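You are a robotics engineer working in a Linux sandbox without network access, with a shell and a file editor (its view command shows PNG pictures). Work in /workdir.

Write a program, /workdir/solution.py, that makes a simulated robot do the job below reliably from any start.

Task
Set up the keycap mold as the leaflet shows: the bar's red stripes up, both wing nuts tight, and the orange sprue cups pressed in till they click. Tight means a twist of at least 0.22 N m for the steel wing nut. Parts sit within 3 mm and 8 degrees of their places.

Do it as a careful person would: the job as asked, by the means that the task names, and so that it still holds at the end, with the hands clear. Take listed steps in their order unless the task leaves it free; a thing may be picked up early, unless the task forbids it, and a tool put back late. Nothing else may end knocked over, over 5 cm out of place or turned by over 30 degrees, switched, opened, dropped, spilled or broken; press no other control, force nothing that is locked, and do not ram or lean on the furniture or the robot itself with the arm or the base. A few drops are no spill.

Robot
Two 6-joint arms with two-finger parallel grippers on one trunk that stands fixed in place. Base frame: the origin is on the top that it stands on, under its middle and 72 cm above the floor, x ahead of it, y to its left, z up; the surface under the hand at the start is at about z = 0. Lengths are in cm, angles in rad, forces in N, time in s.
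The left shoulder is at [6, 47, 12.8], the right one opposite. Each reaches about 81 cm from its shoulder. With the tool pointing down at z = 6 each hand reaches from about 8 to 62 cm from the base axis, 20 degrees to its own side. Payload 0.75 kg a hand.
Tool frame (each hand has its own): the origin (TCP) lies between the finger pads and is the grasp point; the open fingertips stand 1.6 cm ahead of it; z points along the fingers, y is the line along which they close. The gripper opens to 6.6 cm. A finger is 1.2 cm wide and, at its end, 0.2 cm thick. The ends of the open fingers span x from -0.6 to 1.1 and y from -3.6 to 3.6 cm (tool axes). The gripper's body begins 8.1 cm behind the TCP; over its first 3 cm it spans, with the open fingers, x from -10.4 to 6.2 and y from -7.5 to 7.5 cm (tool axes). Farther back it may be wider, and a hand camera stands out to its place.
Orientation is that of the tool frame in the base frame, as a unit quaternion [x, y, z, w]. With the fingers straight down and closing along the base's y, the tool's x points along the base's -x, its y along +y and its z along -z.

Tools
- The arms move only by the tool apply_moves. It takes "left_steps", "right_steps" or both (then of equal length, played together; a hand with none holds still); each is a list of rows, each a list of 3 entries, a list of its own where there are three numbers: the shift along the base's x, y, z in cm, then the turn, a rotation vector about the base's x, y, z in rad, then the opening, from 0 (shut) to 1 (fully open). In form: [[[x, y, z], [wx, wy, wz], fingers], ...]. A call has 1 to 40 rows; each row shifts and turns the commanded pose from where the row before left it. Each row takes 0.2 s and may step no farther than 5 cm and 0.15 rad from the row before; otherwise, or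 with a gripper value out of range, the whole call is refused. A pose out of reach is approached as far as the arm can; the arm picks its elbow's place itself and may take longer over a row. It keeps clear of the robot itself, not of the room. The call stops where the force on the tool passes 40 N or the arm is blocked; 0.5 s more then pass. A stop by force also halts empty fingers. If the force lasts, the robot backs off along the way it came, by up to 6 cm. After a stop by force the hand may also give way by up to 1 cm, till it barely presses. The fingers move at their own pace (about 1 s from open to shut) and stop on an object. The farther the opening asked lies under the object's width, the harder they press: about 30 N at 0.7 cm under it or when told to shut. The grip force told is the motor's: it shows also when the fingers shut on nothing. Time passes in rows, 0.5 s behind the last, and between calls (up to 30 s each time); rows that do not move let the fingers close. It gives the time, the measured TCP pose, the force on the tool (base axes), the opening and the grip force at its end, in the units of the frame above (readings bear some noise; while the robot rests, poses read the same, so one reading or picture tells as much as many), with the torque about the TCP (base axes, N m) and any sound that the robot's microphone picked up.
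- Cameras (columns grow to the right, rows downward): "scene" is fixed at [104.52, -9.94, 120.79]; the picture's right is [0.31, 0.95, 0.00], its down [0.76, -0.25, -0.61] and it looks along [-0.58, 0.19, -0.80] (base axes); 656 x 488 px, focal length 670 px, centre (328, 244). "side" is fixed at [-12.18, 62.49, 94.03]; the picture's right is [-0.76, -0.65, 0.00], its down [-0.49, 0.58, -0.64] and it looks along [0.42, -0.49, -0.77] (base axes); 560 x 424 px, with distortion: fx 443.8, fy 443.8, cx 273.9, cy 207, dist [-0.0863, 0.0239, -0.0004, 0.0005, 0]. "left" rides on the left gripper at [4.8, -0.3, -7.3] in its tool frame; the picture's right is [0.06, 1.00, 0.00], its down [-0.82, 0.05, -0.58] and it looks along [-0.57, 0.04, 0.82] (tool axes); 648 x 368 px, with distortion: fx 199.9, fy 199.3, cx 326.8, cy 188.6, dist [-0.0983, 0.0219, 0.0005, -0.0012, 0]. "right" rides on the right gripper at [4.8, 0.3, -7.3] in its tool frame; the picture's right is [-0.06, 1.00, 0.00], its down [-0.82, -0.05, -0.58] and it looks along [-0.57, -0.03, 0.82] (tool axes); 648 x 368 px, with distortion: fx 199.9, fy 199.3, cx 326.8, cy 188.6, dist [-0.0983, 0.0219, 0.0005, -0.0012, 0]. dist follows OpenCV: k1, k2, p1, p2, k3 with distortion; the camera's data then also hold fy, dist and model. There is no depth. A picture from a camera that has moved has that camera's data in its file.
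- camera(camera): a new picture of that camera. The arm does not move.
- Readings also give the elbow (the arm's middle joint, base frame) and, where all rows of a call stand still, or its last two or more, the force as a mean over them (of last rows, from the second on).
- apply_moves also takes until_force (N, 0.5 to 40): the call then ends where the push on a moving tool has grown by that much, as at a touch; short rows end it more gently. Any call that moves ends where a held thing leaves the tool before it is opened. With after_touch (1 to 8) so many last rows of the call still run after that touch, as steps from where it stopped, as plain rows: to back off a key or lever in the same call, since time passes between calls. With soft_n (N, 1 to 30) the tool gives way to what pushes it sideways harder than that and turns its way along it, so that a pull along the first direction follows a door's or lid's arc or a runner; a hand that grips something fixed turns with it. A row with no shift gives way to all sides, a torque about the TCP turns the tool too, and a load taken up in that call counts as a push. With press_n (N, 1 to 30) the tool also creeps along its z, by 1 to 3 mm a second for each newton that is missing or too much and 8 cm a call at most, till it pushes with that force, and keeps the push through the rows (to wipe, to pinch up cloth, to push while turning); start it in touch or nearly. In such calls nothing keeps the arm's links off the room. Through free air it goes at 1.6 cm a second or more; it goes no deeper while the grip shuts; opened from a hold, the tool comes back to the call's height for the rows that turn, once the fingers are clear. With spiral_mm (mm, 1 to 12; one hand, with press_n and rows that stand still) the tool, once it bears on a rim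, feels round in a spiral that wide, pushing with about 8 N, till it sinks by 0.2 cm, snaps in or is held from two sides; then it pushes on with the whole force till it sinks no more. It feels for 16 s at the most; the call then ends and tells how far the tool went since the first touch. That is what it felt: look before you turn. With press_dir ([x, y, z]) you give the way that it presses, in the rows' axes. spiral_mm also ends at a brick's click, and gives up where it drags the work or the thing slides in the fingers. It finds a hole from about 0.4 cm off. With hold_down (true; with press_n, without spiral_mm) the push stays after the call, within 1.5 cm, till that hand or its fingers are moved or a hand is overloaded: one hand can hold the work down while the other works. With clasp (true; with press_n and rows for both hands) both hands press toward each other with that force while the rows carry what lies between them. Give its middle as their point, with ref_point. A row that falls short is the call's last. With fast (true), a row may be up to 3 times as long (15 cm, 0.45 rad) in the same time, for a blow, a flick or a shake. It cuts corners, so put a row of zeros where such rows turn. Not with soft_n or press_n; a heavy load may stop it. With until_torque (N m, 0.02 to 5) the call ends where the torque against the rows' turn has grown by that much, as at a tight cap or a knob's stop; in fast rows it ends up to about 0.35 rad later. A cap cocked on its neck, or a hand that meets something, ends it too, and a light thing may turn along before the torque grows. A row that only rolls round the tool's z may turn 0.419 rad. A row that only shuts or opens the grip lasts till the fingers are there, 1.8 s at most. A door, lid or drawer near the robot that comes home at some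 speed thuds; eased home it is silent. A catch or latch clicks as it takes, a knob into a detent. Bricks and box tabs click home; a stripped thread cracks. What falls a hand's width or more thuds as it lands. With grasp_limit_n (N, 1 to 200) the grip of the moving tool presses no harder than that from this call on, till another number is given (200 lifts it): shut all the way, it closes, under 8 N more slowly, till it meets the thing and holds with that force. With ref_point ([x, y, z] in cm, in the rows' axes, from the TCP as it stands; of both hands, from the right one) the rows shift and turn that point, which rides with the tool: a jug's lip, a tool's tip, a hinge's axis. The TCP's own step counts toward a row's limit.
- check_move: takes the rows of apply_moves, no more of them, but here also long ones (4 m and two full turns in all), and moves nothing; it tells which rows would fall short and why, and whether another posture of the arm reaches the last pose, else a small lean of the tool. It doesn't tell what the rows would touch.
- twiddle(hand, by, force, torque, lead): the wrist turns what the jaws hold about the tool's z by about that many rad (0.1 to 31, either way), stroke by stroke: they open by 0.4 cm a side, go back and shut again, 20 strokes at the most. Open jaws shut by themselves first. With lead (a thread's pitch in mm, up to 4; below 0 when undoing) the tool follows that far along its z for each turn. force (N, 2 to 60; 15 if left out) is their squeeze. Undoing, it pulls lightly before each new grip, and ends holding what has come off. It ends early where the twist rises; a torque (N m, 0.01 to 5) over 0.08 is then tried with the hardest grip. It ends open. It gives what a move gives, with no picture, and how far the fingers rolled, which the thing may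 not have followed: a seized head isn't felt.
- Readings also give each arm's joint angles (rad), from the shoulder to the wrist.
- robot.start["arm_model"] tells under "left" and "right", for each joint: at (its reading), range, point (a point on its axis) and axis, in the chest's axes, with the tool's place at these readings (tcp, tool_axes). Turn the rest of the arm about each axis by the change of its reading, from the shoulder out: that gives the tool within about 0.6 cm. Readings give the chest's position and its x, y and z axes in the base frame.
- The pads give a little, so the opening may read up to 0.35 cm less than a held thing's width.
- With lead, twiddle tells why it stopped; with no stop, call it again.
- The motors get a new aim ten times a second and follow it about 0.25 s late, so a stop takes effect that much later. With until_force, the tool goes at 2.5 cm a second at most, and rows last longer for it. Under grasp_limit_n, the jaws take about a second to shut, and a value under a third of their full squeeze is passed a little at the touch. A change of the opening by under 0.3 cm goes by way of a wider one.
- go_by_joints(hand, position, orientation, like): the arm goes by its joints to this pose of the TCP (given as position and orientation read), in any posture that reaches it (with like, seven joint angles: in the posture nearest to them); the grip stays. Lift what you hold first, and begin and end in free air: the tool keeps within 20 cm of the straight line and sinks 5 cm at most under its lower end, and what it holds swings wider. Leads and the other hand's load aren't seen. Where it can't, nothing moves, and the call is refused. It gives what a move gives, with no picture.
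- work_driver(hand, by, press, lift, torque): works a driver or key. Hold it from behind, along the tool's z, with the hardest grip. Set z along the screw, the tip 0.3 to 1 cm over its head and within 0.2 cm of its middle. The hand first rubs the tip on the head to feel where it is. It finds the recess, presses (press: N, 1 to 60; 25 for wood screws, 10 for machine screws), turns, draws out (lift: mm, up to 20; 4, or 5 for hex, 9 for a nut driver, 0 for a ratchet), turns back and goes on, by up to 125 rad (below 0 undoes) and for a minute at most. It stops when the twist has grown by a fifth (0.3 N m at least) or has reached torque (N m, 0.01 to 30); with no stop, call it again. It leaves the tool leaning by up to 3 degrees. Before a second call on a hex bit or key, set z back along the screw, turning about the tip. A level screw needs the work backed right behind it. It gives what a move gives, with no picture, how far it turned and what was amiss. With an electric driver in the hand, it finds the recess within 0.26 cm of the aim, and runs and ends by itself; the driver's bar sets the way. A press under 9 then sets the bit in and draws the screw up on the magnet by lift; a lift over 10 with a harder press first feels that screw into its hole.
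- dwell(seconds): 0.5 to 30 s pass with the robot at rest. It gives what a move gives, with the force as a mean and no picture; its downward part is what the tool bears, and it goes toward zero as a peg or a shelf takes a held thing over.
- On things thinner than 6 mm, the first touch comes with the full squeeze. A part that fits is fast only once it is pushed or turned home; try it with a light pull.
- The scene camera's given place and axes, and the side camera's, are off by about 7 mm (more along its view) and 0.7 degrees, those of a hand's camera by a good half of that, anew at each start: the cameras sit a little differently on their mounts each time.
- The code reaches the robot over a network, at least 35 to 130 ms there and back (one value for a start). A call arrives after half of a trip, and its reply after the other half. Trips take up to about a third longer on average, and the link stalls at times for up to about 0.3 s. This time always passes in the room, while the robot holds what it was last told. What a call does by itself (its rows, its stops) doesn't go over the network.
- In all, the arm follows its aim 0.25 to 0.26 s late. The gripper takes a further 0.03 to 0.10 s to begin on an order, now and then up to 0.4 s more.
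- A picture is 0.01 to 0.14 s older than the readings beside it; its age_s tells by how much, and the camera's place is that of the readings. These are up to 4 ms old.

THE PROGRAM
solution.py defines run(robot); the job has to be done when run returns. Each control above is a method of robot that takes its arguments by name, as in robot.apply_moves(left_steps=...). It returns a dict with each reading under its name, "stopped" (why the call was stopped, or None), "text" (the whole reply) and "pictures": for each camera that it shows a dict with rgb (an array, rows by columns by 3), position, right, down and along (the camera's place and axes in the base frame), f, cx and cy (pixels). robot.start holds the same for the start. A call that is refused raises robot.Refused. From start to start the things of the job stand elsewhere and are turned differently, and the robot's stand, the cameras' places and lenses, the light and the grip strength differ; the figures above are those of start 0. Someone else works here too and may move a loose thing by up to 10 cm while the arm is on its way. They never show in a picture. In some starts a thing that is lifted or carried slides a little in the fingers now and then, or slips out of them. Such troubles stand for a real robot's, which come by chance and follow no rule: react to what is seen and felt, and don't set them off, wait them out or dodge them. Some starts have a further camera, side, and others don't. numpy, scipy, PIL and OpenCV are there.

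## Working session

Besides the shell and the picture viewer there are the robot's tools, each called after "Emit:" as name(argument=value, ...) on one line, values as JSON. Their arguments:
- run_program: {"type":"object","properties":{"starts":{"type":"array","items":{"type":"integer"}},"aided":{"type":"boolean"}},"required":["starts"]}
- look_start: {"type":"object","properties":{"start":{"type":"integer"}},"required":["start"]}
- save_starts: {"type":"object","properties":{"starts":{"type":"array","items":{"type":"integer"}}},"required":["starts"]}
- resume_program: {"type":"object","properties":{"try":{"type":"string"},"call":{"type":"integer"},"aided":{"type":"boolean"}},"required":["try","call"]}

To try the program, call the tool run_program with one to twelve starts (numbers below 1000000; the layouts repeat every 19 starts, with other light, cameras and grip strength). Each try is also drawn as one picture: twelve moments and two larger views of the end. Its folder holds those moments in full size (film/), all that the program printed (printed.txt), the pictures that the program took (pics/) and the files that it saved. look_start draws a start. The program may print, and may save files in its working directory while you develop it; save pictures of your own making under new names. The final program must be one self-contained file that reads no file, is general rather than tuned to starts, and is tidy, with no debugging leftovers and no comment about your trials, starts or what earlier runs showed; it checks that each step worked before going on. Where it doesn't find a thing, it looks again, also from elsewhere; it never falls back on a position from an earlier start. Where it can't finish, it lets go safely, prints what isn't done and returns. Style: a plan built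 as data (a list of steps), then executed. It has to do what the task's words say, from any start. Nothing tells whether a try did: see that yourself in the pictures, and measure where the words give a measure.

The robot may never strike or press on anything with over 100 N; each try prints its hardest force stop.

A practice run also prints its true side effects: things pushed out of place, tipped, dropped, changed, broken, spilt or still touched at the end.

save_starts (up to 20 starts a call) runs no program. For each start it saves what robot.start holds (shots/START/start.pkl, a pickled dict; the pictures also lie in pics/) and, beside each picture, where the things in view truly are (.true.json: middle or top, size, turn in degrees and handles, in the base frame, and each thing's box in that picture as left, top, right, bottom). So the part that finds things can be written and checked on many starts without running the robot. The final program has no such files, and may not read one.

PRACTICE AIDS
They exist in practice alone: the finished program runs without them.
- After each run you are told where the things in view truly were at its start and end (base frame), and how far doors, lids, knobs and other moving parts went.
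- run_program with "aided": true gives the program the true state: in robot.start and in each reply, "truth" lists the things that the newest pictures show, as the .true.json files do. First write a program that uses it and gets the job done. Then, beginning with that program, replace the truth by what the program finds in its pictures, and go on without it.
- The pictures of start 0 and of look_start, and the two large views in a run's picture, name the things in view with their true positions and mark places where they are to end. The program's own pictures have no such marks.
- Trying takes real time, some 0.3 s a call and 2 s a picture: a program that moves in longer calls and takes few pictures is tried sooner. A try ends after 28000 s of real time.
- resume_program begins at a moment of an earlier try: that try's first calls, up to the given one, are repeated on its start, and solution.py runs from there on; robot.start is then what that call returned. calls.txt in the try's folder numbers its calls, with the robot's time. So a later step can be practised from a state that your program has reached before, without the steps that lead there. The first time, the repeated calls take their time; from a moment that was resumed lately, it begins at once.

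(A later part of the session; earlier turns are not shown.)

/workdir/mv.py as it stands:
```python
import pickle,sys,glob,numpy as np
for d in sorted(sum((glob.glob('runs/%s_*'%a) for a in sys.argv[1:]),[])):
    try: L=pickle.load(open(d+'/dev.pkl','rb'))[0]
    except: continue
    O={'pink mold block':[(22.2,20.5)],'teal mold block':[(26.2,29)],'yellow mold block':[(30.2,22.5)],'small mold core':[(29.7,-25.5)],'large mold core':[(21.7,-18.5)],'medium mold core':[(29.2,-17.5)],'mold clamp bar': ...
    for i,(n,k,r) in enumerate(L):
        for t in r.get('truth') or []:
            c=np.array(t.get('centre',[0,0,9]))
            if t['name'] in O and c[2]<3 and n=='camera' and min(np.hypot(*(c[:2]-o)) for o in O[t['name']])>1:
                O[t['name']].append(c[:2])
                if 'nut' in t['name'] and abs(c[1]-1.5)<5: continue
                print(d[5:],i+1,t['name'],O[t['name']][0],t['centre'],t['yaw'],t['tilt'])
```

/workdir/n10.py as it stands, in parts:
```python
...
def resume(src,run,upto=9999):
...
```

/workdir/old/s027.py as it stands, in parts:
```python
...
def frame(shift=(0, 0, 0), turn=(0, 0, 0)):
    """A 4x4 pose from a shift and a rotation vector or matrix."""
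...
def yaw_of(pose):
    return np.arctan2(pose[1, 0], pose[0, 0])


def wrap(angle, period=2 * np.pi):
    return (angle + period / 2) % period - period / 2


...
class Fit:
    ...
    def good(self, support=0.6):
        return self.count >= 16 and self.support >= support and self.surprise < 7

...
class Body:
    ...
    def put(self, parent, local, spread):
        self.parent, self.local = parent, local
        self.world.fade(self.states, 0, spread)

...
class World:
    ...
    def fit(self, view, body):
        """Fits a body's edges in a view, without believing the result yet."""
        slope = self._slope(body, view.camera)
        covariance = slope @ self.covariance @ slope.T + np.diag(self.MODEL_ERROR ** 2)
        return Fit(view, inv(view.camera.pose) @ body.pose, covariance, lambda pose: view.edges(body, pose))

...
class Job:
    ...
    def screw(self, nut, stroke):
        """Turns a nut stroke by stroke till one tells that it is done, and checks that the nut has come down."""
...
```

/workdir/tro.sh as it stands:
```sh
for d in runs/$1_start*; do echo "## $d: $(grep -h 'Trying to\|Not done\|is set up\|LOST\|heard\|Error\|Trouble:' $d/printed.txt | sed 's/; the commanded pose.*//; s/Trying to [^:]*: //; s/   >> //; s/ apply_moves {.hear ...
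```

```bash
cd /workdir; cat src/d_world.py src/e_find.py
```

```text
# ---------------------------------------------------------------- what the robot believes

class Body:
    """A rigid thing. Its pose is kept relative to its parent; six filter states are its error."""

    def __init__(self, world, name, shape=None):
        self.world, self.name, self.shape = world, name, shape
        self.states = world.add_states()
        self.parent = self.local = None

    @property
    def known(self):
        return self.local is not None

    @property
    def pose(self):
        return self.parent.pose @ self.local if self.parent else self.local

    def put(self, parent, local, spread):
        self.parent, self.local = parent, local
        self.world.fade(self.states, 0, spread)

    def loosen(self, spread):
        self.world.fade(self.states, 1, spread)

    def jacobian(self):
        """The body's twist in the room for a change of the filter's states."""
        result = self.parent.jacobian() if self.parent else np.zeros((6, len(self.world.covariance)))
        result[:, self.states] += adjoint(self.pose)
        return result

    def correct(self, change):
        if self.known:
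            self.local = self.local @ exp_twist(change[self.states])


class Chain:
    """An arm's kinematics. Its true joints are the read ones plus a fixed and a wandering error."""
    JOINTS = [0, 1, 3, 4, 5, 6]
    FIXED_ERROR = np.array([0.015, 0.018, 0.018, 0.04, 0.035, 0.06])
    WANDER = np.array([0.002, 0.003, 0.003, 0.004, 0.004, 0.004])

    def __init__(self, world, name, start):
        model = start["arm_model"][name]
        chest = frame(start["chest position"], np.array(start["chest axes"]).T)
        self.world, self.name, self.shape = world, name, Fingers()
        self.zero, self.limits = np.array(model["at"])[self.JOINTS], np.array(model["range"])[self.JOINTS]
        self.points = transform(chest, model["point"])[self.JOINTS]
        axes = np.array(model["axis"])[self.JOINTS] @ chest[:3, :3].T
        self.axes = axes / norm(axes, axis=1, keepdims=True)
        self.tool = chest @ frame(model["tcp"], np.array(model["tool_axes"]).T)
        self.read, self.fixed, self.wander = self.zero.copy(), np.zeros(6), np.zeros(6)
        self.fixed_states, self.wander_states = world.add_states(), world.add_states()
        world.fade(self.fixed_states, 0, self.FIXED_ERROR)
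        world.fade(self.wander_states, 0, self.WANDER)

    @property
    def error(self):
        return self.fixed + self.wander

    @property
    def joints(self):
        return self.read + self.error

    @property
    def pose(self):
        return self.forward(self.joints)[0]

    def forward(self, joints):
        """The tool's pose, and each joint's twist."""
        pose, points, axes = np.eye(4), [], []
        for point, axis, angle in zip(self.points, self.axes, joints - self.zero):
            points.append(transform(pose, point))
            axes.append(pose[:3, :3] @ axis)
            hinge = frame(turn=axis * angle)
            hinge[:3, 3] = point - hinge[:3, :3] @ point
            pose = pose @ hinge
        return pose @ self.tool, np.c_[np.cross(points, axes), axes].T

    def inverse(self, goal, joints, free=slice(None), tilt_weight=20.0):
        """The joints near the given ones that bring the tool closest to a pose."""
        joints, weight = np.array(joints, float), np.array([1, 1, 1, tilt_weight, tilt_weight, 20])
        for _ in range(40):
            pose, twists = self.forward(joints)
            tip = transform(pose, (0, 0, Fingers.TIP))
            miss = np.r_[transform(goal, (0, 0, Fingers.TIP)) - tip, turn_of(goal @ inv(pose))]
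            slope = (adjoint(frame(-tip)) @ twists)[:, free] * weight[:, None]
            step = np.linalg.solve(slope.T @ slope + 0.1 * np.eye(slope.shape[1]), slope.T @ (miss * weight))
            joints[free] += step / max(1, abs(step).max() / 0.4)
            if abs(step).max() < 1e-5:
                break
        return joints

    def take_reading(self, pose, roughly):
        read = self.inverse(pose, roughly)
        travel = norm(read - self.read)
        keep = np.exp(-0.4 * travel - min(0.04, 4 * travel))
        self.read, self.wander = read, keep * self.wander
        self.world.fade(self.wander_states, keep, self.WANDER * np.sqrt(1 - keep ** 2))

    def jacobian(self):
        result = np.zeros((6, len(self.world.covariance)))
        result[:, self.fixed_states] = result[:, self.wander_states] = self.forward(self.joints)[1]
        return result

    def correct(self, change):
        self.fixed, self.wander = self.fixed + change[self.fixed_states], self.wander + change[self.wander_states]


def crossed(eye, points, middle, half):
    """Which of the lines from the eye to the points pass through a box."""
    ways = points - eye + 1e-9
    a, b = (np.subtract(middle, half) - eye) / ways, (np.add(middle, half) - eye) / ways
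    return np.minimum(a, b).max(1).clip(0, None) < np.maximum(a, b).min(1).clip(None, 1)


class World:
    """The Kalman filter over all bodies and arms."""
    MODEL_ERROR = np.array([0.012, 0.012, 0.025, 0.003, 0.002, 0.001])

    def __init__(self):
        self.covariance = np.zeros((0, 0))
        self.members, self.things = [], []

    def add_states(self):
        self.covariance = np.pad(self.covariance, (0, 6))
        return slice(len(self.covariance) - 6, len(self.covariance))

    def add_thing(self, name, shape):
        thing = Body(self, name, shape)
        self.members.append(thing)
        self.things.append(thing)
        return thing

    def fade(self, states, keep, spread):
        self.covariance[states] *= keep
        self.covariance[:, states] *= keep
        self.covariance[states, states] += np.diag(np.square(spread))

    def hidden(self, eye, points, but=None):
        """Which points the known things hide from the eye."""
        result = np.zeros(len(points), bool)
        for thing in self.things:
            if thing.known and thing is not but:
                back = inv(thing.pose)
                own_eye, own_points = transform(back, eye), transform(back, points)
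                for middle, half in thing.shape.solids:
                    result |= crossed(own_eye, own_points, middle, np.add(half, 0.12))
        return result

    def distance(self, points, but=None):
        """How near some points come to the known things."""
        return min(norm(np.maximum(abs(transform(inv(thing.pose), points) - middle) - half, 0), axis=1).min()
                   for thing in self.things if thing.known and thing is not but for middle, half in thing.shape.solids)

    def _slope(self, body, camera):
        return adjoint(inv(body.pose)) @ (body.jacobian() - camera.jacobian())

    def fit(self, view, body):
        """Fits a body's edges in a view, without believing the result yet."""
        slope = self._slope(body, view.camera)
        covariance = slope @ self.covariance @ slope.T + np.diag(self.MODEL_ERROR ** 2)
        return Fit(view, inv(view.camera.pose) @ body.pose, covariance, lambda pose: view.edges(body, pose))

    def believe(self, view, body, fit):
        slope, weight = self._slope(body, view.camera), inv(fit.covariance)
        gain = self.covariance @ slope.T @ weight
        wanted = slope @ gain @ log_twist(inv(fit.guess) @ fit.pose)
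        change = gain @ log_twist(inv(fit.guess) @ fit.pose)
        for _ in range(3):
            for member in self.members:
                member.correct(change)
            change = gain @ (wanted - log_twist(inv(view.camera.pose @ fit.guess) @ body.pose))
        self.covariance -= gain @ (fit.covariance - inv(weight + fit.information)) @ gain.T
        self.covariance = (self.covariance + self.covariance.T) / 2

    def observe(self, view, body, support=None, shift=None):
        """True if the body is seen where it should be or shifted a little, False if not, None if out of sight."""
        fit, support = self.fit(view, body), support or body.shape.seen
        if shift and fit.count >= 16 and not fit.good(body.shape.found):
            covariance = self.covariance.copy()
            body.loosen(shift)
            shifted = self.fit(view, body)
            if shifted.count >= 30 and shifted.good(max(support + 0.1, fit.good(0) * fit.support + 0.12)):
                fit = shifted
            else:
                self.covariance = covariance
        if fit.good(support):
            self.believe(view, body, fit)
        return fit.good(support) if fit.count >= 16 else None


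class View(Picture):
    """A picture together with the camera that took it."""

    def __init__(self, data, camera):
        super().__init__(data)
        self.camera = camera

    def finger_mask(self):
        mask = np.zeros(self.size[::-1], np.uint8)
        if self.camera.parent:
            for side, border in ((1, self.size[0]), (-1, 0)):
                corners = self.camera.parent.shape.corners(3.2, 7) * (1, side, 1)
                line = self.project(transform(inv(self.camera.local), corners))
                rest = [(line[-1, 0], self.size[1]), (border, self.size[1]), (border, line[0, 1])]
                cv2.fillPoly(mask, [np.vstack([line, rest]).round().astype(np.int32)], 1)
        return cv2.dilate(mask, np.ones((5, 5), np.uint8)) > 0

    def shows(self, points):
        """Which points, given in the camera's frame, lie in the picture and beside the fingers."""
        pixels = self.project(points)
        at = np.clip(pixels + 0.5, 0, self.size - 1).astype(int)
        return self.inside(pixels) & (points[..., 2] > 2) & ~self.finger_mask()[at[..., 1], at[..., 0]]

    def edges(self, body, pose):
        """The colours and edges that a body shows when it has this pose in the camera's frame."""
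        eye = inv(pose)[:3, 3]
        outline = list(body.shape.outline(eye))
        names = np.array([name for name, edges in outline for _ in edges])
        edges = np.vstack([edges for _, edges in outline])
        if body is self.camera.parent:
            return names, edges
        points, place = edges[:, :3], self.camera.pose @ pose
        seen = self.shows(transform(pose, points))
        seen &= ~body.world.hidden(transform(place, eye), transform(place, points), but=body)
        for middle, half in body.shape.solids:
            within = (abs(points - middle) < np.add(half, 0.15)).all(1)
            seen &= within | ~crossed(eye, points, middle, half)
        return names[seen], edges[seen]


# ---------------------------------------------------------------- finding things

class TopView:
    """A view redrawn as a map of the level plane at some height."""
    SCALE, CORNER, CELLS = 5, np.array([4.0, -56.0]), (280, 560)
    HUES = {"pink": (345, 22, 0.14), "red": (2, 14, 0.3), "teal": (166, 20, 0.3), "yellow": (50, 14, 0.3),
            "orange": (21, 13, 0.5)}  # hue, its leeway, least saturation

    def __init__(self, view, height):
        self.places = np.stack(np.indices(self.CELLS), -1) / self.SCALE + self.CORNER
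        points = transform(inv(view.camera.pose), np.dstack([self.places, np.full(self.CELLS, height)]))
        above = view.camera.pose[2, 3] - height
        self.valid = view.shows(points) & (norm(points, axis=2) < 1.9 * above)
        rgb = cv2.remap(view.rgb, view.project(points).astype(np.float32), None, cv2.INTER_LINEAR)
        self.hue, self.saturation, _ = cv2.split(cv2.cvtColor(cv2.blur(rgb, (3, 3)), cv2.COLOR_RGB2HSV))
        self.light = rgb.mean(2)
        filled = np.where(self.valid, self.light, 120).clip(1, 255).astype(np.uint8)
        self.contrast = self.light / cv2.medianBlur(filled, 15) - 1

    def mask(self, colour):
        if colour == "white":
            return self.valid & (self.light > 165) & (self.saturation < 0.2)
        if colour == "steel":
            return self.valid & (abs(self.contrast) > 0.22) & (self.saturation < 0.3)
        if colour == "board":
            return self.valid & (abs(self.contrast) < 0.2) & (self.saturation < 0.16) & (abs(self.light - 112) < 55)
        hue, leeway, saturation = self.HUES[colour]
        return (self.valid & (abs(wrap(self.hue - hue, 360)) < leeway) & (self.saturation > saturation)
                & (self.light > 40))

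    def bare(self, place, radius):
        """The share of a disc in which only the board shows."""
        near = norm(self.places - place, axis=2) < radius
        return self.mask("board")[near].sum() / max(near.sum(), 1)

    def blobs(self, colour, least, most, bridge=0.6):
        """Middle and heading of the patches of a colour whose area lies between least and most."""
        kernel = cv2.getStructuringElement(cv2.MORPH_ELLIPSE, (int(bridge * self.SCALE) | 1,) * 2)
        mask = cv2.morphologyEx(self.mask(colour).astype(np.uint8), cv2.MORPH_CLOSE, kernel)
        count, labels, stats, _ = cv2.connectedComponentsWithStats(mask)
        for label in range(1, count):
            if least < stats[label, cv2.CC_STAT_AREA] / self.SCALE ** 2 < most:
                places = np.argwhere(labels == label) / self.SCALE + self.CORNER
                long_way = np.linalg.eigh(np.cov(places.T))[1][:, 1]
                yield places.mean(0), np.arctan2(long_way[1], long_way[0])


def level(place, z, yaw):
    return frame((place[0], place[1], z), (0, 0, yaw))


def base_guesses(view):
    """Bases that would explain two differently coloured tags."""
    top = TopView(view, BOARD_TOP + PLATE)
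    tags = [(colour, place) for colour in LENGTHS for place, _ in top.blobs(colour, 0.8, 8, bridge=0)]
    for shape in map(Base, itertools.permutations(LENGTHS)):
        for (first, a), (second, b) in itertools.permutations(tags, 2):
            span = shape.stations[second] - shape.stations[first]
            if abs(norm(b - a) - span) < 0.2 * span:
                pose = level(a, BOARD_TOP, np.arctan2(b[1] - a[1], b[0] - a[0]))
                yield shape, pose @ frame((-shape.stations[first], -Base.TAGS, 0))


def part_guesses(view, part):
    """Poses of a loose part that would explain a patch of its colour where nothing else is known."""
    shape = part.shape
    if isinstance(shape, Bar):
        for place, yaw in TopView(view, BOARD_TOP + 1.6).blobs("red", 15, 90, bridge=3):
            yield level(place, BOARD_TOP + 0.8, yaw), (2, 0.4, 0.4, 0.01, 0.02, 0.04)
        return
    top, area = TopView(view, BOARD_TOP + 0.7 * shape.height), shape.length * shape.width
    for place, yaw in top.blobs(shape.colour, (0.08 if isinstance(shape, Nut) else 0.45) * area, 2.6 * area):
        pose = level(place, BOARD_TOP, yaw)
        if not part.world.hidden(view.camera.pose[:3, 3], transform(pose, [(0, 0, 0.7 * shape.height)]), part)[0]:
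            if clearance(part.world, [place], but=part)[0] > 0.8 and top.bare(place, 4) > 0.25:
                for turn in np.arange(0, shape.period - 0.1, np.pi / 4):
                    yield pose @ frame(turn=(0, 0, turn)), (0.6, 0.6, 0.02, 0.004, 0.004, 0.25)


def clearance(world, places, but=None, above=-np.inf):
    """How far places on the board are from the known things that reach above some height."""
    result = np.full(len(places), 99.0)
    for thing in world.things:
        if thing.known and thing is not but:
            pose = thing.pose
            for middle, half in thing.shape.solids:
                centre = transform(pose, middle)
                if centre[2] + abs(pose[2, :3]) @ half > above:
                    own = (np.array(places)[:, :2] - centre[:2]) @ pose[:2, :3]
                    result = np.minimum(result, norm(np.maximum(abs(own) - half, 0), axis=1))
    return result


def find_base(view, base):
    """Looks for the base anywhere in a view; what is seated in it moves along."""
    old_shape, old_pose, fits, spread = base.shape, base.local, [], (1.0, 1.0, 0.01, 0.001, 0.001, 0.08)
    for shape, pose in base_guesses(view):
        if old_shape is None or shape.stations == old_shape.stations:
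            base.shape = shape
            base.put(None, pose, spread)
            fit = base.world.fit(view, base)
            if fit.good(0.88) and fit.count > (100 if old_shape else 240):
                fits.append((fit, shape, pose))
    base.shape, base.local = old_shape, old_pose
    if fits:
        fit, base.shape, base.local = max(fits, key=lambda entry: entry[0].support - 0.01 * entry[0].surprise)
        base.world.believe(view, base, fit)
    return bool(fits)


def convincing(view, shape, fit):
    """Whether nearly all of a part shows; a nut must also show its dark hole."""
    whole = sum(len(edges) for _, edges in shape.outline(inv(fit.pose)[:3, 3]))
    if isinstance(shape, Nut):
        hole, *hub = view.light_at(transform(fit.pose, [(x, 0, Nut.entry) for x in (0, -0.55, 0.55)]))
        if hole > 0.55 * min(hub):
            return False
    return fit.good(shape.found) and fit.count > 0.75 * whole


def find_part(view, part):
    fits = []
    for pose, spread in part_guesses(view, part):
        part.put(None, pose, spread)
        fit = part.world.fit(view, part)
        if convincing(view, part.shape, fit):
            fits.append((fit, pose, spread))
    part.local = None
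    if fits:
        fit, pose, spread = max(fits, key=lambda entry: entry[0].support)
        part.put(None, pose, spread)
        part.world.believe(view, part, fit)
    return part.known
```

```bash
cd /workdir; cat src/f_arm.py; cat dev.py; cat n10.py n11.py rep.py; ls; ls runs | tail -30
```

```text
# ---------------------------------------------------------------- moving an arm

DOWN = frame(turn=(0, np.pi, 0))
FULL_GAP = 6.6


def reported_pose(reply, name):
    return frame(reply[name + "_position"], Rotation.from_quat(reply[name + "_orientation"]).as_rotvec())


def tip_of(tool):
    return transform(tool, (0, 0, Fingers.TIP))


class Arm(Chain):
    """Drives an arm. Its joints sag, and stay put till their aims lead them by a dead band; the aims allow for both."""
    FINE = [1, 3, 4, 5]  # shoulder and wrist: small moves leave waist and elbow held by their friction
    LEAST_STEP = np.array([0.0015, 0.003, 0.002, 0.001, 0.001, 0.003])

    def __init__(self, robot, world, name):
        super().__init__(world, name, robot.start)
        self.robot, self.heard = robot, []
        self.wrist_way = np.sign(self.axes[5] @ self.tool[:3, 2])
        self.note(robot.start)
        mount = inv(self.pose) @ Picture(robot.start["pictures"][name]).given_pose
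        self.camera = Body(world, name + " camera")
        self.camera.put(self, mount, (0.3, 0.3, 0.45, 0.005, 0.005, 0.005))
        world.members += [self, self.camera]
        self.forget_aim()
        self.gap, self.side = self.shape.gap, np.sign(self.points[1, 1])

    def slack(self, joints):
        """Each joint's sag and dead band in a posture."""
        pose, twists = self.forward(joints)
        lever = (adjoint(frame(-transform(pose, (0, 0, -12)))) @ twists)[2]
        return (1e-3 * np.array([0, 0.61 * lever[1] - 0.3 * lever[2], 0.3 * lever[2], 0, 0, 0]),
                1e-3 * np.array([4.5, 1.3 + 0.24 * abs(lever[1]), 5.7, 2.5, 2.3, 5.5]))

    def posture(self, goal):
        """Elbow-up joints for a pose and how much room they leave, which is below zero out of reach."""
        way, start = goal[:2, 3] - self.points[1, :2], self.tool[:2, 3] - self.points[1, :2]
        seed = self.zero.copy()
        seed[0] += wrap(np.arctan2(way[1], way[0]) - np.arctan2(start[1], start[0])) * self.axes[0, 2]
        pose, twists = self.forward(seed)
        seed[5] += wrap(yaw_of(goal) - yaw_of(pose)) * twists[5, 5]
        joints = wrap(self.inverse(goal, seed))
        if norm(self.forward(joints)[0] - goal) > 0.02:
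            return joints, -1.0
        return joints, min(joints[2] - 0.7, *(joints - self.limits[:, 0] - 0.1), *(self.limits[:, 1] - joints - 0.1))

    def path(self, goals, stride):
        """Joints along straight lines through some poses, slowing toward the end."""
        result, joints = [], self.joints
        for goal in goals:
            begin, end = self.forward(joints)[0], self.posture(goal)[0]
            length = max(norm(goal[:3, 3] - begin[:3, 3]), 20 * abs(end - joints).max(),
                         28 * norm(turn_of(goal @ inv(begin))), 1e-6)
            left = [0.0]
            while left[-1] < length:
                left.append(left[-1] + (min(stride, 0.25 + left[-1]) if goal is goals[-1] else stride))
            for share in 1 - np.array(left[-2::-1]) / left[-1]:
                between = joints + share * (end - joints)
                pose = self.forward(between)[0]
                pose[:3, 3] = begin[:3, 3] + share * (goal[:3, 3] - begin[:3, 3])
                result.append(self.inverse(pose, between))
            joints = end
        return result

    def move(self, *goals, stride=3.5, gap=None, touching=False):
        self.follow(self.path(goals, stride), gap, touching)

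    def nudge(self, goal, gap=None, touching=False, stride=0.3):
        """A short, slow and exact move of the fingertips."""
        begin = self.joints
        end = self.inverse(goal, begin, self.FINE, tilt_weight=0.0)
        count = max(2, int(np.ceil(abs((end - begin) * (50, 50, 30, 20, 20, 5)).max() / stride)))
        self.follow(np.linspace(begin, end, count + 1)[1:], gap, touching)

    def stir(self, goal, radius):
        """Presses toward a goal while the fingertips spiral out and in again."""
        shares = np.linspace(0, 1, 32)
        offsets = radius * np.sin(np.pi * shares) * np.exp(8j * np.pi * shares)
        self.follow([self.inverse(frame((offset.real, offset.imag, 0)) @ goal, self.joints, self.FINE, tilt_weight=0.0)
                     for offset in offsets], touching=True)

    def set_gap(self, gap):
        """Eases off any push, then opens or shuts the fingers; gives the gap that they reach."""
        rows = self.rows_to(self.read + self.slack(self.read)[0])
        self.gap = float(np.clip(gap, 0, FULL_GAP))
        self.send(rows + [[[0, 0, 0], [0, 0, 0], self.gap / FULL_GAP]])
        return self.shape.gap

    def roll(self, by, **options):
        """Turns the last joint alone, about the tool's z."""
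        count = int(abs(by) / 0.41) + 1
        turn = self.forward(self.aim)[1][3:, 5] * self.wrist_way * by / count
        self.aim[5] += self.wrist_way * by
        self.send([[[0, 0, 0], turn.tolist(), self.gap / FULL_GAP]] * count, **options)

    def wring(self, by, **options):
        """Rolls a little, and gives way to what pushes the hand sideways."""
        aside = self.force * (1, 1, 0)
        shift = aside / max(norm(aside), 1) * np.clip(0.035 * (norm(aside) - 2), 0, 0.15)
        goal = frame(shift) @ self.forward(self.aim)[0] @ frame(turn=(0, 0, by))
        self.send(self.rows_to(self.inverse(goal, self.aim)), **options)

    @property
    def wrist(self):
        return self.wrist_way * self.read[5]

    @property
    def force(self):
        return np.array(self.reply[self.name + "_contact_force"])

    @property
    def twist(self):
        return self.reply[self.name + "_moment"][2]

    def follow(self, path, gap=None, touching=False, **options):
        """Goes through true joint angles; unless touching, learns from the result where the robot's aims are."""
        self.gap = self.gap if gap is None else float(np.clip(gap, 0, FULL_GAP))
        rows, resting, way = [], self.read, np.zeros(6)
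        for joints in np.array(path) - self.error:
            moving = abs(joints - resting) > np.where((joints - resting) * way > 0, 0, self.LEAST_STEP)
            way = np.where(moving, np.sign(joints - resting), way)
            resting = np.where(moving, joints, resting)
            sag, band = self.slack(resting)
            rows += self.rows_to(resting + sag + way * band)
        for first in range(0, len(rows), 40):
            self.send(rows[first:first + 40], **options)
        if not touching:
            miss = self.read - resting
            self.aim += miss * np.where(self.sure & (abs(miss) < 0.012), 0.3, 0.8)
            self.sure |= way != 0

    def rows_to(self, aim):
        begin, end = self.forward(self.aim)[0], self.forward(aim)[0]
        shift, turn = end[:3, 3] - begin[:3, 3], turn_of(end @ inv(begin))
        count = int(max(norm(shift) / 4.9, norm(turn) / 0.148)) + 1
        self.aim = aim
        return [[(shift / count).tolist(), (turn / count).tolist(), self.gap / FULL_GAP]] * count

    def send(self, rows, **options):
        try:
            self.note(self.robot.apply_moves(**{self.name + "_steps": rows}, **options))
        except self.robot.Refused as refusal:
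            self.forget_aim()
            raise Trouble(f"the {self.name} arm refused a move: {refusal}") from refusal
        if self.reply["stopped"]:
            self.forget_aim()
            if not options:
                raise Trouble(self.reply["stopped"])

    def forget_aim(self):
        self.aim, self.sure = self.read + self.slack(self.read)[0], np.zeros(6, bool)

    def note(self, reply):
        self.reply, self.shape.gap = reply, reply[self.name + "_grip_width"]
        self.heard += re.findall(r"\w+", str(reply.get("heard") or ""))
        self.take_reading(reported_pose(reply, self.name), np.array(reply[self.name + "_joint angles"])[self.JOINTS])

    def look(self):
        return View(self.robot.camera(camera=self.name)["pictures"][self.name], self.camera)




# ======== development harness ========
import pickle as _pk, time as _tm, os as _os, traceback as _tb
np.set_printoptions(precision=3, suppress=True, linewidth=200)
_LOG = []; _FOL = []; _D = {'n': 0}
class _Robot:
    def __init__(s, r): s._r = r; s.start = r.start; s.Refused = r.Refused
    def __getattr__(s, n):
        def call(**k):
            r = getattr(s._r, n)(**k); _D['n'] += 1
            _LOG.append((n, k, {a: b for a, b in r.items() if a != 'pictures'}))
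            if r.get('t'): _D['t'] = r['t']
            if r.get('truth'): _D['truth'] = r['truth']
            extra = {a: b for a, b in r.items() if b and not a.startswith(('left', 'right', 'chest', 'stopped ')) and a not in ('t', 'text', 'truth', 'pictures', 'taken')}
            if extra: print('   >>', _D['n'], n, extra)
            return r
        return call
def _overlay(v, bodies, k=2):
    im = cv2.resize(np.clip(v.rgb, 0, 255).astype('uint8'), None, fx=k, fy=k, interpolation=cv2.INTER_CUBIC)
    for b in bodies:
        if not b.known: continue
        T = inv(v.camera.pose) @ b.pose
        col = (0, 255, 0) if getattr(v, 'seen', {}).get(b) else (255, 0, 255)
        for p in v.project(transform(T, v.edges(b, T)[1][:, :3])): cv2.circle(im, tuple((((p + .5) * k - .5) * 16).round().astype(int)), 12, col, -1, cv2.LINE_AA, 4)
    return im
_fit = World.fit
def _fit2(s, view, body):
    f = _fit(s, view, body); view.__dict__.setdefault('fits', {})[body.name] = f.count >= 16 and '%d%s' % (f.support * 100, ('' if f.surprise < 3.5 else '/%.0f' % f.surprise) + ('' if f.good(body.shape.seen) else '!'))
    return f
World.fit = _fit2
_look = Job.look
def _short(n): return n[6:] if 'clamp' in n else ''.join(w[:2] for w in n.split() if w not in ('for', 'the'))
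def _look2(s, arm, *a, **k):
    v = _look(s, arm, *a, **k); _D['job'] = s
    cv2.imwrite('ov_%03d.jpg' % _D['n'], _overlay(v, s.world.things)[:600, :, ::-1], [1, 88])
    print('   [%d t%.0f] look' % (_D['n'], _D.get('t', 0)), arm.name[0], ' '.join('%s:%s' % (_short(n), f) for n, f in v.__dict__.get('fits', {}).items() if f))
    return v
Job.look = _look2
_follow = Arm.follow
def _follow2(s, path, gap=None, touching=False, **k):
    b = s.read.copy(); want = np.array(path) - s.error; a0 = s.aim.copy()
    _follow(s, path, gap, touching, **k)
    _FOL.append(dict(h=s.name, n=_D['n'], before=b, want=want, got=s.read.copy(), aim0=a0, touching=touching))
Arm.follow = _follow2
import sys as _sys, types as _ty
_m = _sys.modules['sol'] = _ty.ModuleType('sol')
for _n, _c in list(globals().items()):
    if isinstance(_c, type) and _c.__module__ == Trouble.__module__ and _c is not Trouble and not _n.startswith('_'): _c.__module__ = 'sol'; setattr(_m, _n, _c)
class _P(_pk.Pickler):
    def persistent_id(s, o): return 'robot' if isinstance(o, _Robot) else None
def _load(path, robot):
    u = _pk.Unpickler(open(path, 'rb')); u.persistent_load = lambda k: robot
    return u.load()
def _truth(word):
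    return [(t['centre'], t['yaw'], t['tilt']) for t in _D.get('truth', []) if word in t['name']]
def _p(*a, grip=None, part=None):
    if grip is not None: _D['grip'] = grip
    if part is not None: a += (log_twist(part.local @ _D['grip']).round(2),)
    print('  ', *a)
_execute = Job.execute
def _execute2(s, step):
    print('== STEP', step[0], 'call', _D['n'])
    r = _execute(s, step)
    _P(open('job_%03d.pkl' % _D['n'], 'wb')).dump(s)
    return r
Job.execute = _execute2
_run = run
def run(robot):
    t = _tm.time(); _pk.dump(robot.start, open('start.pkl', 'wb'))
    try: _run(_Robot(robot))
    except Exception: print(_tb.format_exc())
    _pk.dump((_LOG, _FOL), open('dev.pkl', 'wb'))
    print(' ' * globals().get('_PAD', 3000) + 'real %.0f' % (_tm.time() - t))
from rep import *; from vw import *
import sys
np.set_printoptions(precision=2,suppress=True,linewidth=200)
def resume(src,run,upto=9999):
    m=module(src); m._p=lambda *a,**k:0; m._D={'n':0}
    f=[f for f in sorted(glob.glob(run+'/job*')) if int(f[-7:-4])<=upto][-1]; n=int(f[-7:-4])
    r=Replay(run)
    for i in range(n):
        if r.log[i][0]=='camera': next(r.files)
    r.n=n
    u=pickle.Unpickler(open(f,'rb')); u.persistent_load=lambda k:r
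    return m,r,u.load()
if __name__=='__main__':
    m,r,j=resume('old/s014.py','runs/014_start12',425); from sol import *
    fp=m.find_part; ims=[]
    def fp2(v,p):
        t=TopView(v,.9+1.54); print(r.n,v.camera.name,[(b,round(t.bare(b,4),2)) for b,_ in t.blobs('orange',.5,40)],t.mask('orange').sum()/25)
        for pose,spread in part_guesses(v,p):
            p.put(None,pose,spread); f=p.world.fit(v,p); print('   ',pose[:2,3],f.support,f.count,f.surprise)
        p.local=None
        if 'right' in v.camera.name: ims.append(np.clip(v.rgb,0,255).astype('uint8')[:260])
        if len(ims)==4: sheet(ims,2,'v/a.png'); sys.exit()
        return fp(v,p)
    m.find_part=fp2
    j.execute(('x',j.mount,j.cups[1]))
from n10 import *
m,r,j=resume('old/cur.py','runs/027_start41',137); from sol import *
fit=World.fit
def f2(s,v,b):
    f=fit(s,v,b)
    if 'nut' in b.name: print(r.n,b.name,f.support,f.count,f.surprise,m.log_twist(inv(f.guess)@f.pose))
    return f
from numpy.linalg import inv
World.fit=f2
try: j.mount(j.nuts[0])
except Exception as e: print(repr(e))
"""Replays a run offline with given source; hook(job, arm, n) is called before each look."""
import pickle, json, glob, cv2, numpy as np, types, sys, io, contextlib
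class End(Exception): pass
class Replay:
    Refused=RuntimeError
    def __init__(s, run):
        s.log=pickle.load(open(run+'/dev.pkl','rb'))[0]; s.n=0
        s.files=iter([f for f in sorted(glob.glob(run+'/pics/*.png'),key=lambda f:int(f.split('/')[-1].split('_')[0])) if '/000_' not in f])
        import os
        s.start=pickle.load(open(run+'/start.pkl' if os.path.exists(run+'/start.pkl') else 'shots/%s/start.pkl'%run.split('start')[-1],'rb'))
    def __getattr__(s,name):
        if name.startswith('__'): raise AttributeError(name)
        def call(**k):
            if s.n>=len(s.log): raise End()
            n,kk,r=s.log[s.n]; s.n+=1
            if n!=name: raise End('diverged at %d'%s.n)
            r=dict(r)
            if n=='camera':
                f=next(s.files); d=json.load(open(f[:-3]+'json')); d['rgb']=cv2.imread(f)[:,:,::-1]; r['pictures']={k['camera']:d}; s.file=f
            return r
        return call
def module(path,name='sol'):
    m=sys.modules[name]=types.ModuleType(name); m._truth=lambda w:0
    exec(compile(open(path).read(),path,'exec'),m.__dict__); return m
def picture(f):
    d=json.load(open(f[:-3]+'json')); d['rgb']=cv2.imread(f)[:,:,::-1]; return d
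if __name__=='__main__':
    m=module(sys.argv[1])
    for run in sys.argv[2:]:
        r=Replay(run); out={}
        look=m.Arm.look
        def l2(s):
            v=look(s); rb=[a.robot for a in s.world.members if hasattr(a,'robot')]
            for a in s.world.members:
                if hasattr(a,'robot'): a.robot=None
            out[r.n]=(r.file,pickle.dumps((s.world,s)))
            for a in s.world.members:
                if hasattr(a,'robot'): a.robot=r
            return v
        m.Arm.look=l2
        try:
            with contextlib.redirect_stdout(io.StringIO()): m.run(r)
        except Exception as e: print(run,repr(e),r.n)
        m.Arm.look=look
        pickle.dump(out,open(run+'/looks.pkl','wb'))
__pycache__
ba.pkl
ba.py
bf.py
cmdan.py
dev.py
ed.py
exp.py
exp2.py
exp3.py
exp_nut.py
fol.py
fr.pkl
kin.py
mem.py
mk.sh
mv.py
n1.py
n10.py
n11.py
n2.py
n3.py
n4.py
n5.py
n5b.py
n6.py
n7.py
n8.py
n9.py
nz.py
old
pics
pv.py
rep.py
runs
shots
solution.py
src
start0
t1.py
t2.py
t3.py
t4.py
t5.py
t6.py
t7.py
t8.py
t9.py
tb.py
tf.sh
tq.py
tq2.py
tq3.py
tq4.py
tr.py
trk.py
tro.sh
tw.py
tz.py
tz2.py
v
vis.py
vw.py
015_start28
015_start29
015_start30
015_start31
015_start32
015_start33
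015_start34
015_start35
015_start36
016_start28
016_start33
016_start36
017_start36
018_start36
019_start36
020_start36
021_start36
022_start36
023_start36
024_start36
025_start36
026_start36
027_start36
027_start37
027_start38
027_start39
027_start40
027_start41
028_start36
029_start36
```

```bash
cd /workdir; sh tro.sh 027; python3 mv.py 027; grep -n -A28 "STEP put in the wing nut" runs/027_start41/printed.txt | cut -c1-220 | head -90
```

```text
## runs/027_start36: stopped in row 1 (left hand): the held thing left the tool|569 'snap'}|591 'snap'}|615 'snap'}|The mold is set up.|
## runs/027_start37: 523 'snap'}|540 'snap'}|560 'snap'}|The mold is set up.|
## runs/027_start38: the teal block is not where it was|546 'snap'}|568 'snap'}|593 'snap'}|The mold is set up.|
## runs/027_start39: 562 'snap'}|585 'snap'}|611 'snap'}|The mold is set up.|
## runs/027_start40: stopped in row 1 (right hand): the held thing left the tool|590 'snap'}|607 'snap'}|627 'snap'}|The mold is set up.|
## runs/027_start41: the wing nut 1 is not where it was|529 'snap'}|546 'snap'}|568 'snap'}|The mold is set up.|
027_start38 14 teal mold block (26.2, 29) [17.7, 34.3, 2.0] -79.0 0
121:== STEP put in the wing nut 1 call 137
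122-   [139 t180] look l base:100 bar:100
123-   spot 4 [18.374  1.507]
124-   pick wing nut 1 left 0.0
125-   [141 t185] look l base:95 bar:100 winu1:43! winu2:81
126-Trying to put in the wing nut 1: the wing nut 1 is not where it was
127-   [145 t191] look l base:100 bar:100
128-   [147 t194] look r base:100 bar:100
129-   [149 t197] look l base:100 bar:97 winu2:77
130-   [152 t204] look l base:98 bar:100
131-   spot 4 [18.338 -2.497]
132-   pick wing nut 1 left 0.0
133-   [154 t208] look l winu1:80 winu2:73
134-   [156 t210] look l winu1:73 winu2:93
135-   miss [ 0.06  0.06 -0.12] [0.2 0.1 0.6]
136-   [159 t216] look l base:100 bar:90 winu1:81
137-   [163 t221] look l base:100 bar:100 winu1:78
138-   pick wing nut 1 right 0.0
139-   [166 t229] look r base:88 bar:100 winu1:80
140-   [168 t231] look r base:98 bar:100 winu1:67
141-   miss [-0.12 -0.04  0.  ] [ 0.2  0.  -0. ]
142-   [171 t235] look r base:100 bar:100 winu1:77
143-   held [-0.02  0.   -0.07  0.   -0.02 -0.01]
144-   [173 t237] look r base:100 bar:99 winu1:74
145-   miss [ 0.01  0.05 -0.11] [-0.4  0.1  0. ]
146-   [175 t238] look r base:100 bar:100 winu1:80
147-   down [-0.003  0.031  0.423  0.017  0.012 -0.001] [0.4, 0.2, -0.4]
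148-   [177 t240] look r base:100 bar:99 winu1:80
149-   down [-0.002  0.024  0.076  0.026  0.016 -0.003] [0.6, -1.4, 0.4]
--
152:== STEP put in the wing nut 2 call 180
153-   pick wing nut 2 left 0.0
154-   [183 t249] look l winu2:86
155-   [185 t251] look l winu2:74
156-   miss [-0.05  0.12 -0.14] [ 0.   0.2 -0. ]
157-   [187 t252] look l winu2:77
158-   miss [ 0.14 -0.09 -0.01] [-0.5 -0.1  0.1]
159-   [189 t253] look l winu2:73
160-   miss [ 0.06 -0.02 -0.01] [-0.4  0.1  0.1]
161-   [192 t258] look l base:100 bar:100 winu2:72
162-   held [-0.04  0.    0.05  0.    0.03  0.  ]
163-   [194 t259] look l base:100 bar:100 winu2:73
164-   miss [-0.05  0.09 -0.08] [0.3 0.1 0.1]
165-   [196 t261] look l base:100 bar:100 winu2:74
166-   miss [-0.01  0.01 -0.06] [ 0.2 -0.1  0.1]
167-   [198 t262] look l base:100 bar:100 winu2:68
168-   down [ 0.232 -0.021  0.898 -0.003  0.003 -0.005] [-0.9, 1.2, 7.3]
169-   [200 t270] look l base:100 bar:100 winu2:87
170-   down [ 0.033  0.009  0.376 -0.002  0.026 -0.005] [0.0, -0.6, 0.4]
171-   [202 t271] look l base:100 bar:100 winu2:84
172-   down [ 0.023  0.011  0.054 -0.002  0.019 -0.004] [0.1, 0.3, 0.3]
173-   [205 t274] look l base:100 bar:97 winu2:82
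174-   left [ 0.052  0.015 -0.108 -0.014  0.008  0.005] -0.11
175-== STEP run down the wing nut 1 call 205
176-   [208 t282] look r base:100 bar:100 winu1:68
177-   [210 t284] look r base:100 bar:100 winu1:56
178-   miss [ 0.13 -0.06  0.  ] [-0.2 -0.3 -0. ]
179-   [212 t286] look r base:100 bar:100 winu1:70
180-   miss [-0.02  0.06  0.04] [0.2 0.2 0.4]
```

```bash
cd /workdir; cat exp3.py; diff old/s027.py old/cur.py; ls runs/027_start36/job*; grep -h "STEP" runs/027_start36/printed.txt; nproc
```

```text
_plan=Job.plan
def _plan2(s):
    p=_plan(s)
    if int(round(s.robot.start['left_position'][0]*100))%2:
        k=[i for i,x in enumerate(p) if x[0].startswith('tighten')]
        p[k[0]],p[k[1]],p[k[2]]=p[k[1]],p[k[0]],p[k[1]]
    return p
Job.plan=_plan2
901c901
<     def wring(self, by):
---
>     def wring(self, by, **options):
905c905,906
<         self.send(self.rows_to(self.inverse(frame(shift) @ self.forward(self.aim)[0] @ frame(turn=(0, 0, by)), self.aim)))
---
>         goal = frame(shift) @ self.forward(self.aim)[0] @ frame(turn=(0, 0, by))
>         self.send(self.rows_to(self.inverse(goal, self.aim)), **options)
1003a1005,1006
>                 if thing in self.nuts and thing.parent is not arm:
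>                     shift = (shift or ON_STUD)[:5] + (0.7,)
1118c1121
<         if not self.look(arm).seen.get(part):
---
>         if not self.look(arm).seen.get(part) or abs(yaw_of(part.pose @ grip @ inv(arm.pose))) > 0.4:
1130a1134
>             part.local = None
1308,1311c1312,1316
<         """A stroke in small steps; true once the twist, less the wrist's friction, is twice the one asked."""
<         twists = [0.0, 0.0]
<         while len(twists) < 90 and arm.wrist < WRIST_END and norm((tip_of(arm.pose) - nut.pose[:3, 3])[:2]) < 0.6:
<             self.turn(arm, nut, arm.wring, 0.04 if max(twists) > TIGHT else 0.08)
---
>         """A stroke in small steps; true once the twist, less the wrist's friction, stays at twice the one asked."""
>         twists = [0.0]
>         for _ in range(100):
>             step = 0.06 if twists[-1] < TIGHT else 0.04 if twists[-1] < 2 * TIGHT else 0.005
>             self.turn(arm, nut, arm.wring, step, until_torque=6 * TIGHT)
1314c1319
<             if np.mean(twists[-3:]) > 2 * TIGHT or twists[-1] > 3 * TIGHT:
---
>             if min(twists[-3:]) > 2 * TIGHT:
1315a1321,1322
>             if arm.reply["stopped"] or arm.wrist > WRIST_END or norm(tip_of(arm.pose)[:2] - nut.pose[:2, 3]) > 0.5:
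>                 break
runs/027_start36/job_012.pkl
runs/027_start36/job_028.pkl
runs/027_start36/job_043.pkl
runs/027_start36/job_059.pkl
runs/027_start36/job_078.pkl
runs/027_start36/job_094.pkl
runs/027_start36/job_110.pkl
runs/027_start36/job_129.pkl
runs/027_start36/job_169.pkl
runs/027_start36/job_190.pkl
runs/027_start36/job_270.pkl
runs/027_start36/job_363.pkl
runs/027_start36/job_452.pkl
runs/027_start36/job_514.pkl
runs/027_start36/job_546.pkl
runs/027_start36/job_572.pkl
runs/027_start36/job_594.pkl
runs/027_start36/job_618.pkl
runs/027_start36/job_620.pkl
== STEP find the parts and set up the mold call 0
== STEP put in the teal block call 12
== STEP put in the yellow block call 28
== STEP put in the pink block call 43
== STEP put in the core for the pink block call 59
== STEP put in the core for the teal block call 78
== STEP put in the core for the yellow block call 94
== STEP put in the clamp bar call 110
== STEP put in the wing nut 1 call 129
== STEP put in the wing nut 2 call 169
== STEP run down the wing nut 1 call 190
== STEP run down the wing nut 2 call 270
== STEP tighten the wing nut 2 call 363
== STEP tighten the wing nut 1 call 452
== STEP tighten the wing nut 2 call 514
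== STEP put in the sprue cup 3 call 546
== STEP put in the sprue cup 2 call 572
== STEP put in the sprue cup 1 call 594
== STEP bring the hands clear call 618
2
```

```bash
cd /workdir; cat > n12.py <<'E'
from n10 import *
from numpy.linalg import inv,norm
import re,io,contextlib
out=[]
for run in sys.argv[1:]:
    steps=re.findall(r'STEP (.*) call (\d+)',open(run+'/printed.txt').read())
    for w,n in steps:
        if not w.startswith(('run down','tighten')): continue
        m,r,j=resume('old/s027.py',run,int(n))
        nut=j.nuts[int(w[-1])-1]
        look=m.Job.look
        def l2(s,arm):
            v=look(s,arm)
            W=s.world; cov=W.covariance.copy(); loc=nut.local
            f0=W.fit(v,nut); res=[]
            for k in range(4):
                nut.put(nut.parent,loc@m.frame(turn=(0,0,0.3+k*np.pi/4)),(0.03,0.03,0.05,0.004,0.004,0.25))
                f=W.fit(v,nut); res.append((f.support*f.good(0),m.wrap(m.yaw_of(inv(f0.pose)@f.pose),np.pi),f.count))
            nut.local=loc; W.covariance=cov
            res=np.array(res); ok=abs(res[:,1])<0.15
            out.append((f0.support,res[ok,0].max() if ok.any() else 0,res[~ok,0].max()))
            return v
        m.Job.look=l2
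        try: j.screw(nut,j.spin if w[0]=='r' else j.wring)
        except Exception as e: print(run,w,repr(e))
    print(run); print(np.array(out).T); out=[]
E
(timeout 500 python3 n12.py runs/027_start36 runs/027_start37 runs/027_start38 > /tmp/a.txt 2>&1 &  timeout 500 python3 n12.py runs/027_start39 runs/027_start40 runs/027_start41 > /tmp/b.txt 2>&1; wait); cat /tmp/a.txt /tmp/b.txt
```

```text
runs/027_start36 run down the wing nut 1 ValueError('zero-size array to reduction operation maximum which has no identity')
runs/027_start36 run down the wing nut 2 ValueError('zero-size array to reduction operation maximum which has no identity')
runs/027_start36 tighten the wing nut 2 ValueError('zero-size array to reduction operation maximum which has no identity')
runs/027_start36 tighten the wing nut 1 ValueError('zero-size array to reduction operation maximum which has no identity')
runs/027_start36 tighten the wing nut 2 ValueError('zero-size array to reduction operation maximum which has no identity')
runs/027_start36
[[0.74 0.62 0.67 0.76 0.68 0.7  0.7  0.64 0.76 0.68 0.64 0.74 0.64 0.74 0.62 0.64 0.63 0.7  0.66 0.67]
 [0.74 0.64 0.71 0.76 0.68 0.7  0.71 0.66 0.76 0.72 0.66 0.77 0.67 0.75 0.75 0.68 0.64 0.71 0.68 0.71]
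 [0.49 0.6  0.56 0.54 0.37 0.4  0.35 0.35 0.7  0.36 0.37 0.39 0.38 0.58 0.48 0.34 0.28 0.49 0.4  0.42]]
runs/027_start37 run down the wing nut 1 ValueError('zero-size array to reduction operation maximum which has no identity')
runs/027_start37 run down the wing nut 2 ValueError('zero-size array to reduction operation maximum which has no identity')
runs/027_start37 tighten the wing nut 1 ValueError('zero-size array to reduction operation maximum which has no identity')
runs/027_start37 tighten the wing nut 2 ValueError('zero-size array to reduction operation maximum which has no identity')
runs/027_start37 tighten the wing nut 1 ValueError('zero-size array to reduction operation maximum which has no identity')
runs/027_start37
[[0.79 0.71 0.72 0.72 0.82 0.71 0.75 0.72 0.71 0.65 0.65 0.76 0.76 0.68 0.72 0.75 0.63 0.73 0.67]
 [0.75 0.74 0.71 0.7  0.8  0.71 0.73 0.73 0.69 0.65 0.71 0.76 0.75 0.72 0.73 0.77 0.7  0.75 0.65]
 [0.49 0.48 0.55 0.62 0.55 0.42 0.51 0.53 0.49 0.5  0.51 0.59 0.53 0.59 0.49 0.48 0.49 0.64 0.41]]
runs/027_start38 run down the wing nut 1 ValueError('zero-size array to reduction operation maximum which has no identity')
runs/027_start38 run down the wing nut 2 ValueError('zero-size array to reduction operation maximum which has no identity')
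runs/027_start38 tighten the wing nut 1 ValueError('zero-size array to reduction operation maximum which has no identity')
runs/027_start38 tighten the wing nut 2 ValueError('zero-size array to reduction operation maximum which has no identity')
runs/027_start38
[[0.73 0.67 0.75 0.76 0.7  0.73 0.72 0.65 0.65 0.67 0.78 0.77 0.65 0.73 0.64 0.75 0.75 0.77 0.75 0.8  0.77 0.67 0.56 0.71]
 [0.72 0.66 0.75 0.77 0.68 0.69 0.7  0.74 0.72 0.68 0.81 0.81 0.74 0.72 0.64 0.76 0.75 0.78 0.73 0.8  0.79 0.73 0.56 0.71]
 [0.37 0.56 0.51 0.54 0.52 0.49 0.55 0.4  0.46 0.52 0.44 0.55 0.56 0.51 0.5  0.55 0.51 0.52 0.59 0.53 0.46 0.44 0.36 0.38]]
runs/027_start39 run down the wing nut 2 ValueError('zero-size array to reduction operation maximum which has no identity')
runs/027_start39 tighten the wing nut 2 ValueError('zero-size array to reduction operation maximum which has no identity')
runs/027_start39
[[0.66 0.64 0.78 0.77 0.71 0.76 0.72 0.77 0.69 0.68 0.76 0.73 0.73 0.65 0.65 0.73 0.69 0.72 0.68 0.73 0.74 0.65 0.69 0.68 0.71 0.82 0.7  0.75 0.73 0.76 0.75 0.79 0.71 0.78 0.72 0.67 0.87 0.77 0.77
  0.68 0.89]
 [0.64 0.64 0.8  0.78 0.72 0.74 0.73 0.77 0.7  0.68 0.76 0.71 0.71 0.66 0.76 0.74 0.73 0.74 0.64 0.76 0.73 0.71 0.73 0.69 0.71 0.81 0.72 0.77 0.73 0.76 0.79 0.82 0.72 0.77 0.8  0.69 0.87 0.87 0.8
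  0.8  0.89]
 [0.53 0.53 0.63 0.57 0.7  0.67 0.64 0.67 0.6  0.61 0.61 0.57 0.66 0.62 0.54 0.6  0.61 0.61 0.57 0.38 0.62 0.51 0.57 0.53 0.52 0.51 0.46 0.4  0.44 0.52 0.48 0.54 0.49 0.56 0.52 0.51 0.44 0.62 0.69
  0.62 0.37]]
runs/027_start40 run down the wing nut 2 ValueError('zero-size array to reduction operation maximum which has no identity')
runs/027_start40 tighten the wing nut 2 ValueError('zero-size array to reduction operation maximum which has no identity')
runs/027_start40 tighten the wing nut 1 ValueError('zero-size array to reduction operation maximum which has no identity')
runs/027_start40
[[0.68 0.7  0.67 0.62 0.7  0.66 0.7  0.63 0.64 0.75 0.64 0.65 0.74 0.71 0.72 0.63 0.68 0.64 0.71 0.54 0.52 0.63 0.8  0.77 0.85 0.8  0.82 0.7  0.69 0.7  0.84]
 [0.7  0.7  0.71 0.64 0.7  0.62 0.69 0.64 0.72 0.72 0.64 0.66 0.72 0.7  0.76 0.64 0.72 0.69 0.73 0.59 0.62 0.67 0.82 0.77 0.85 0.8  0.83 0.7  0.67 0.73 0.83]
 [0.51 0.46 0.5  0.47 0.52 0.53 0.44 0.48 0.46 0.49 0.49 0.51 0.47 0.41 0.55 0.52 0.53 0.47 0.49 0.58 0.48 0.5  0.41 0.49 0.56 0.52 0.44 0.37 0.64 0.56 0.4 ]]
runs/027_start41 run down the wing nut 2 ValueError('zero-size array to reduction operation maximum which has no identity')
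runs/027_start41 tighten the wing nut 2 ValueError('zero-size array to reduction operation maximum which has no identity')
runs/027_start41 tighten the wing nut 1 ValueError('zero-size array to reduction operation maximum which has no identity')
runs/027_start41
[[0.67 0.6  0.7  0.69 0.73 0.6  0.71 0.61 0.71 0.74 0.75 0.65 0.59 0.72 0.65 0.65 0.67 0.61 0.65 0.88 0.7  0.65 0.67 0.62 0.72 0.67]
 [0.7  0.63 0.74 0.68 0.73 0.62 0.67 0.63 0.7  0.75 0.74 0.64 0.61 0.72 0.71 0.7  0.69 0.66 0.7  0.9  0.74 0.67 0.6  0.67 0.75 0.67]
 [0.48 0.51 0.53 0.51 0.58 0.51 0.52 0.48 0.58 0.55 0.54 0.48 0.58 0.58 0.59 0.51 0.56 0.49 0.5  0.53 0.32 0.49 0.34 0.41 0.36 0.33]]
```

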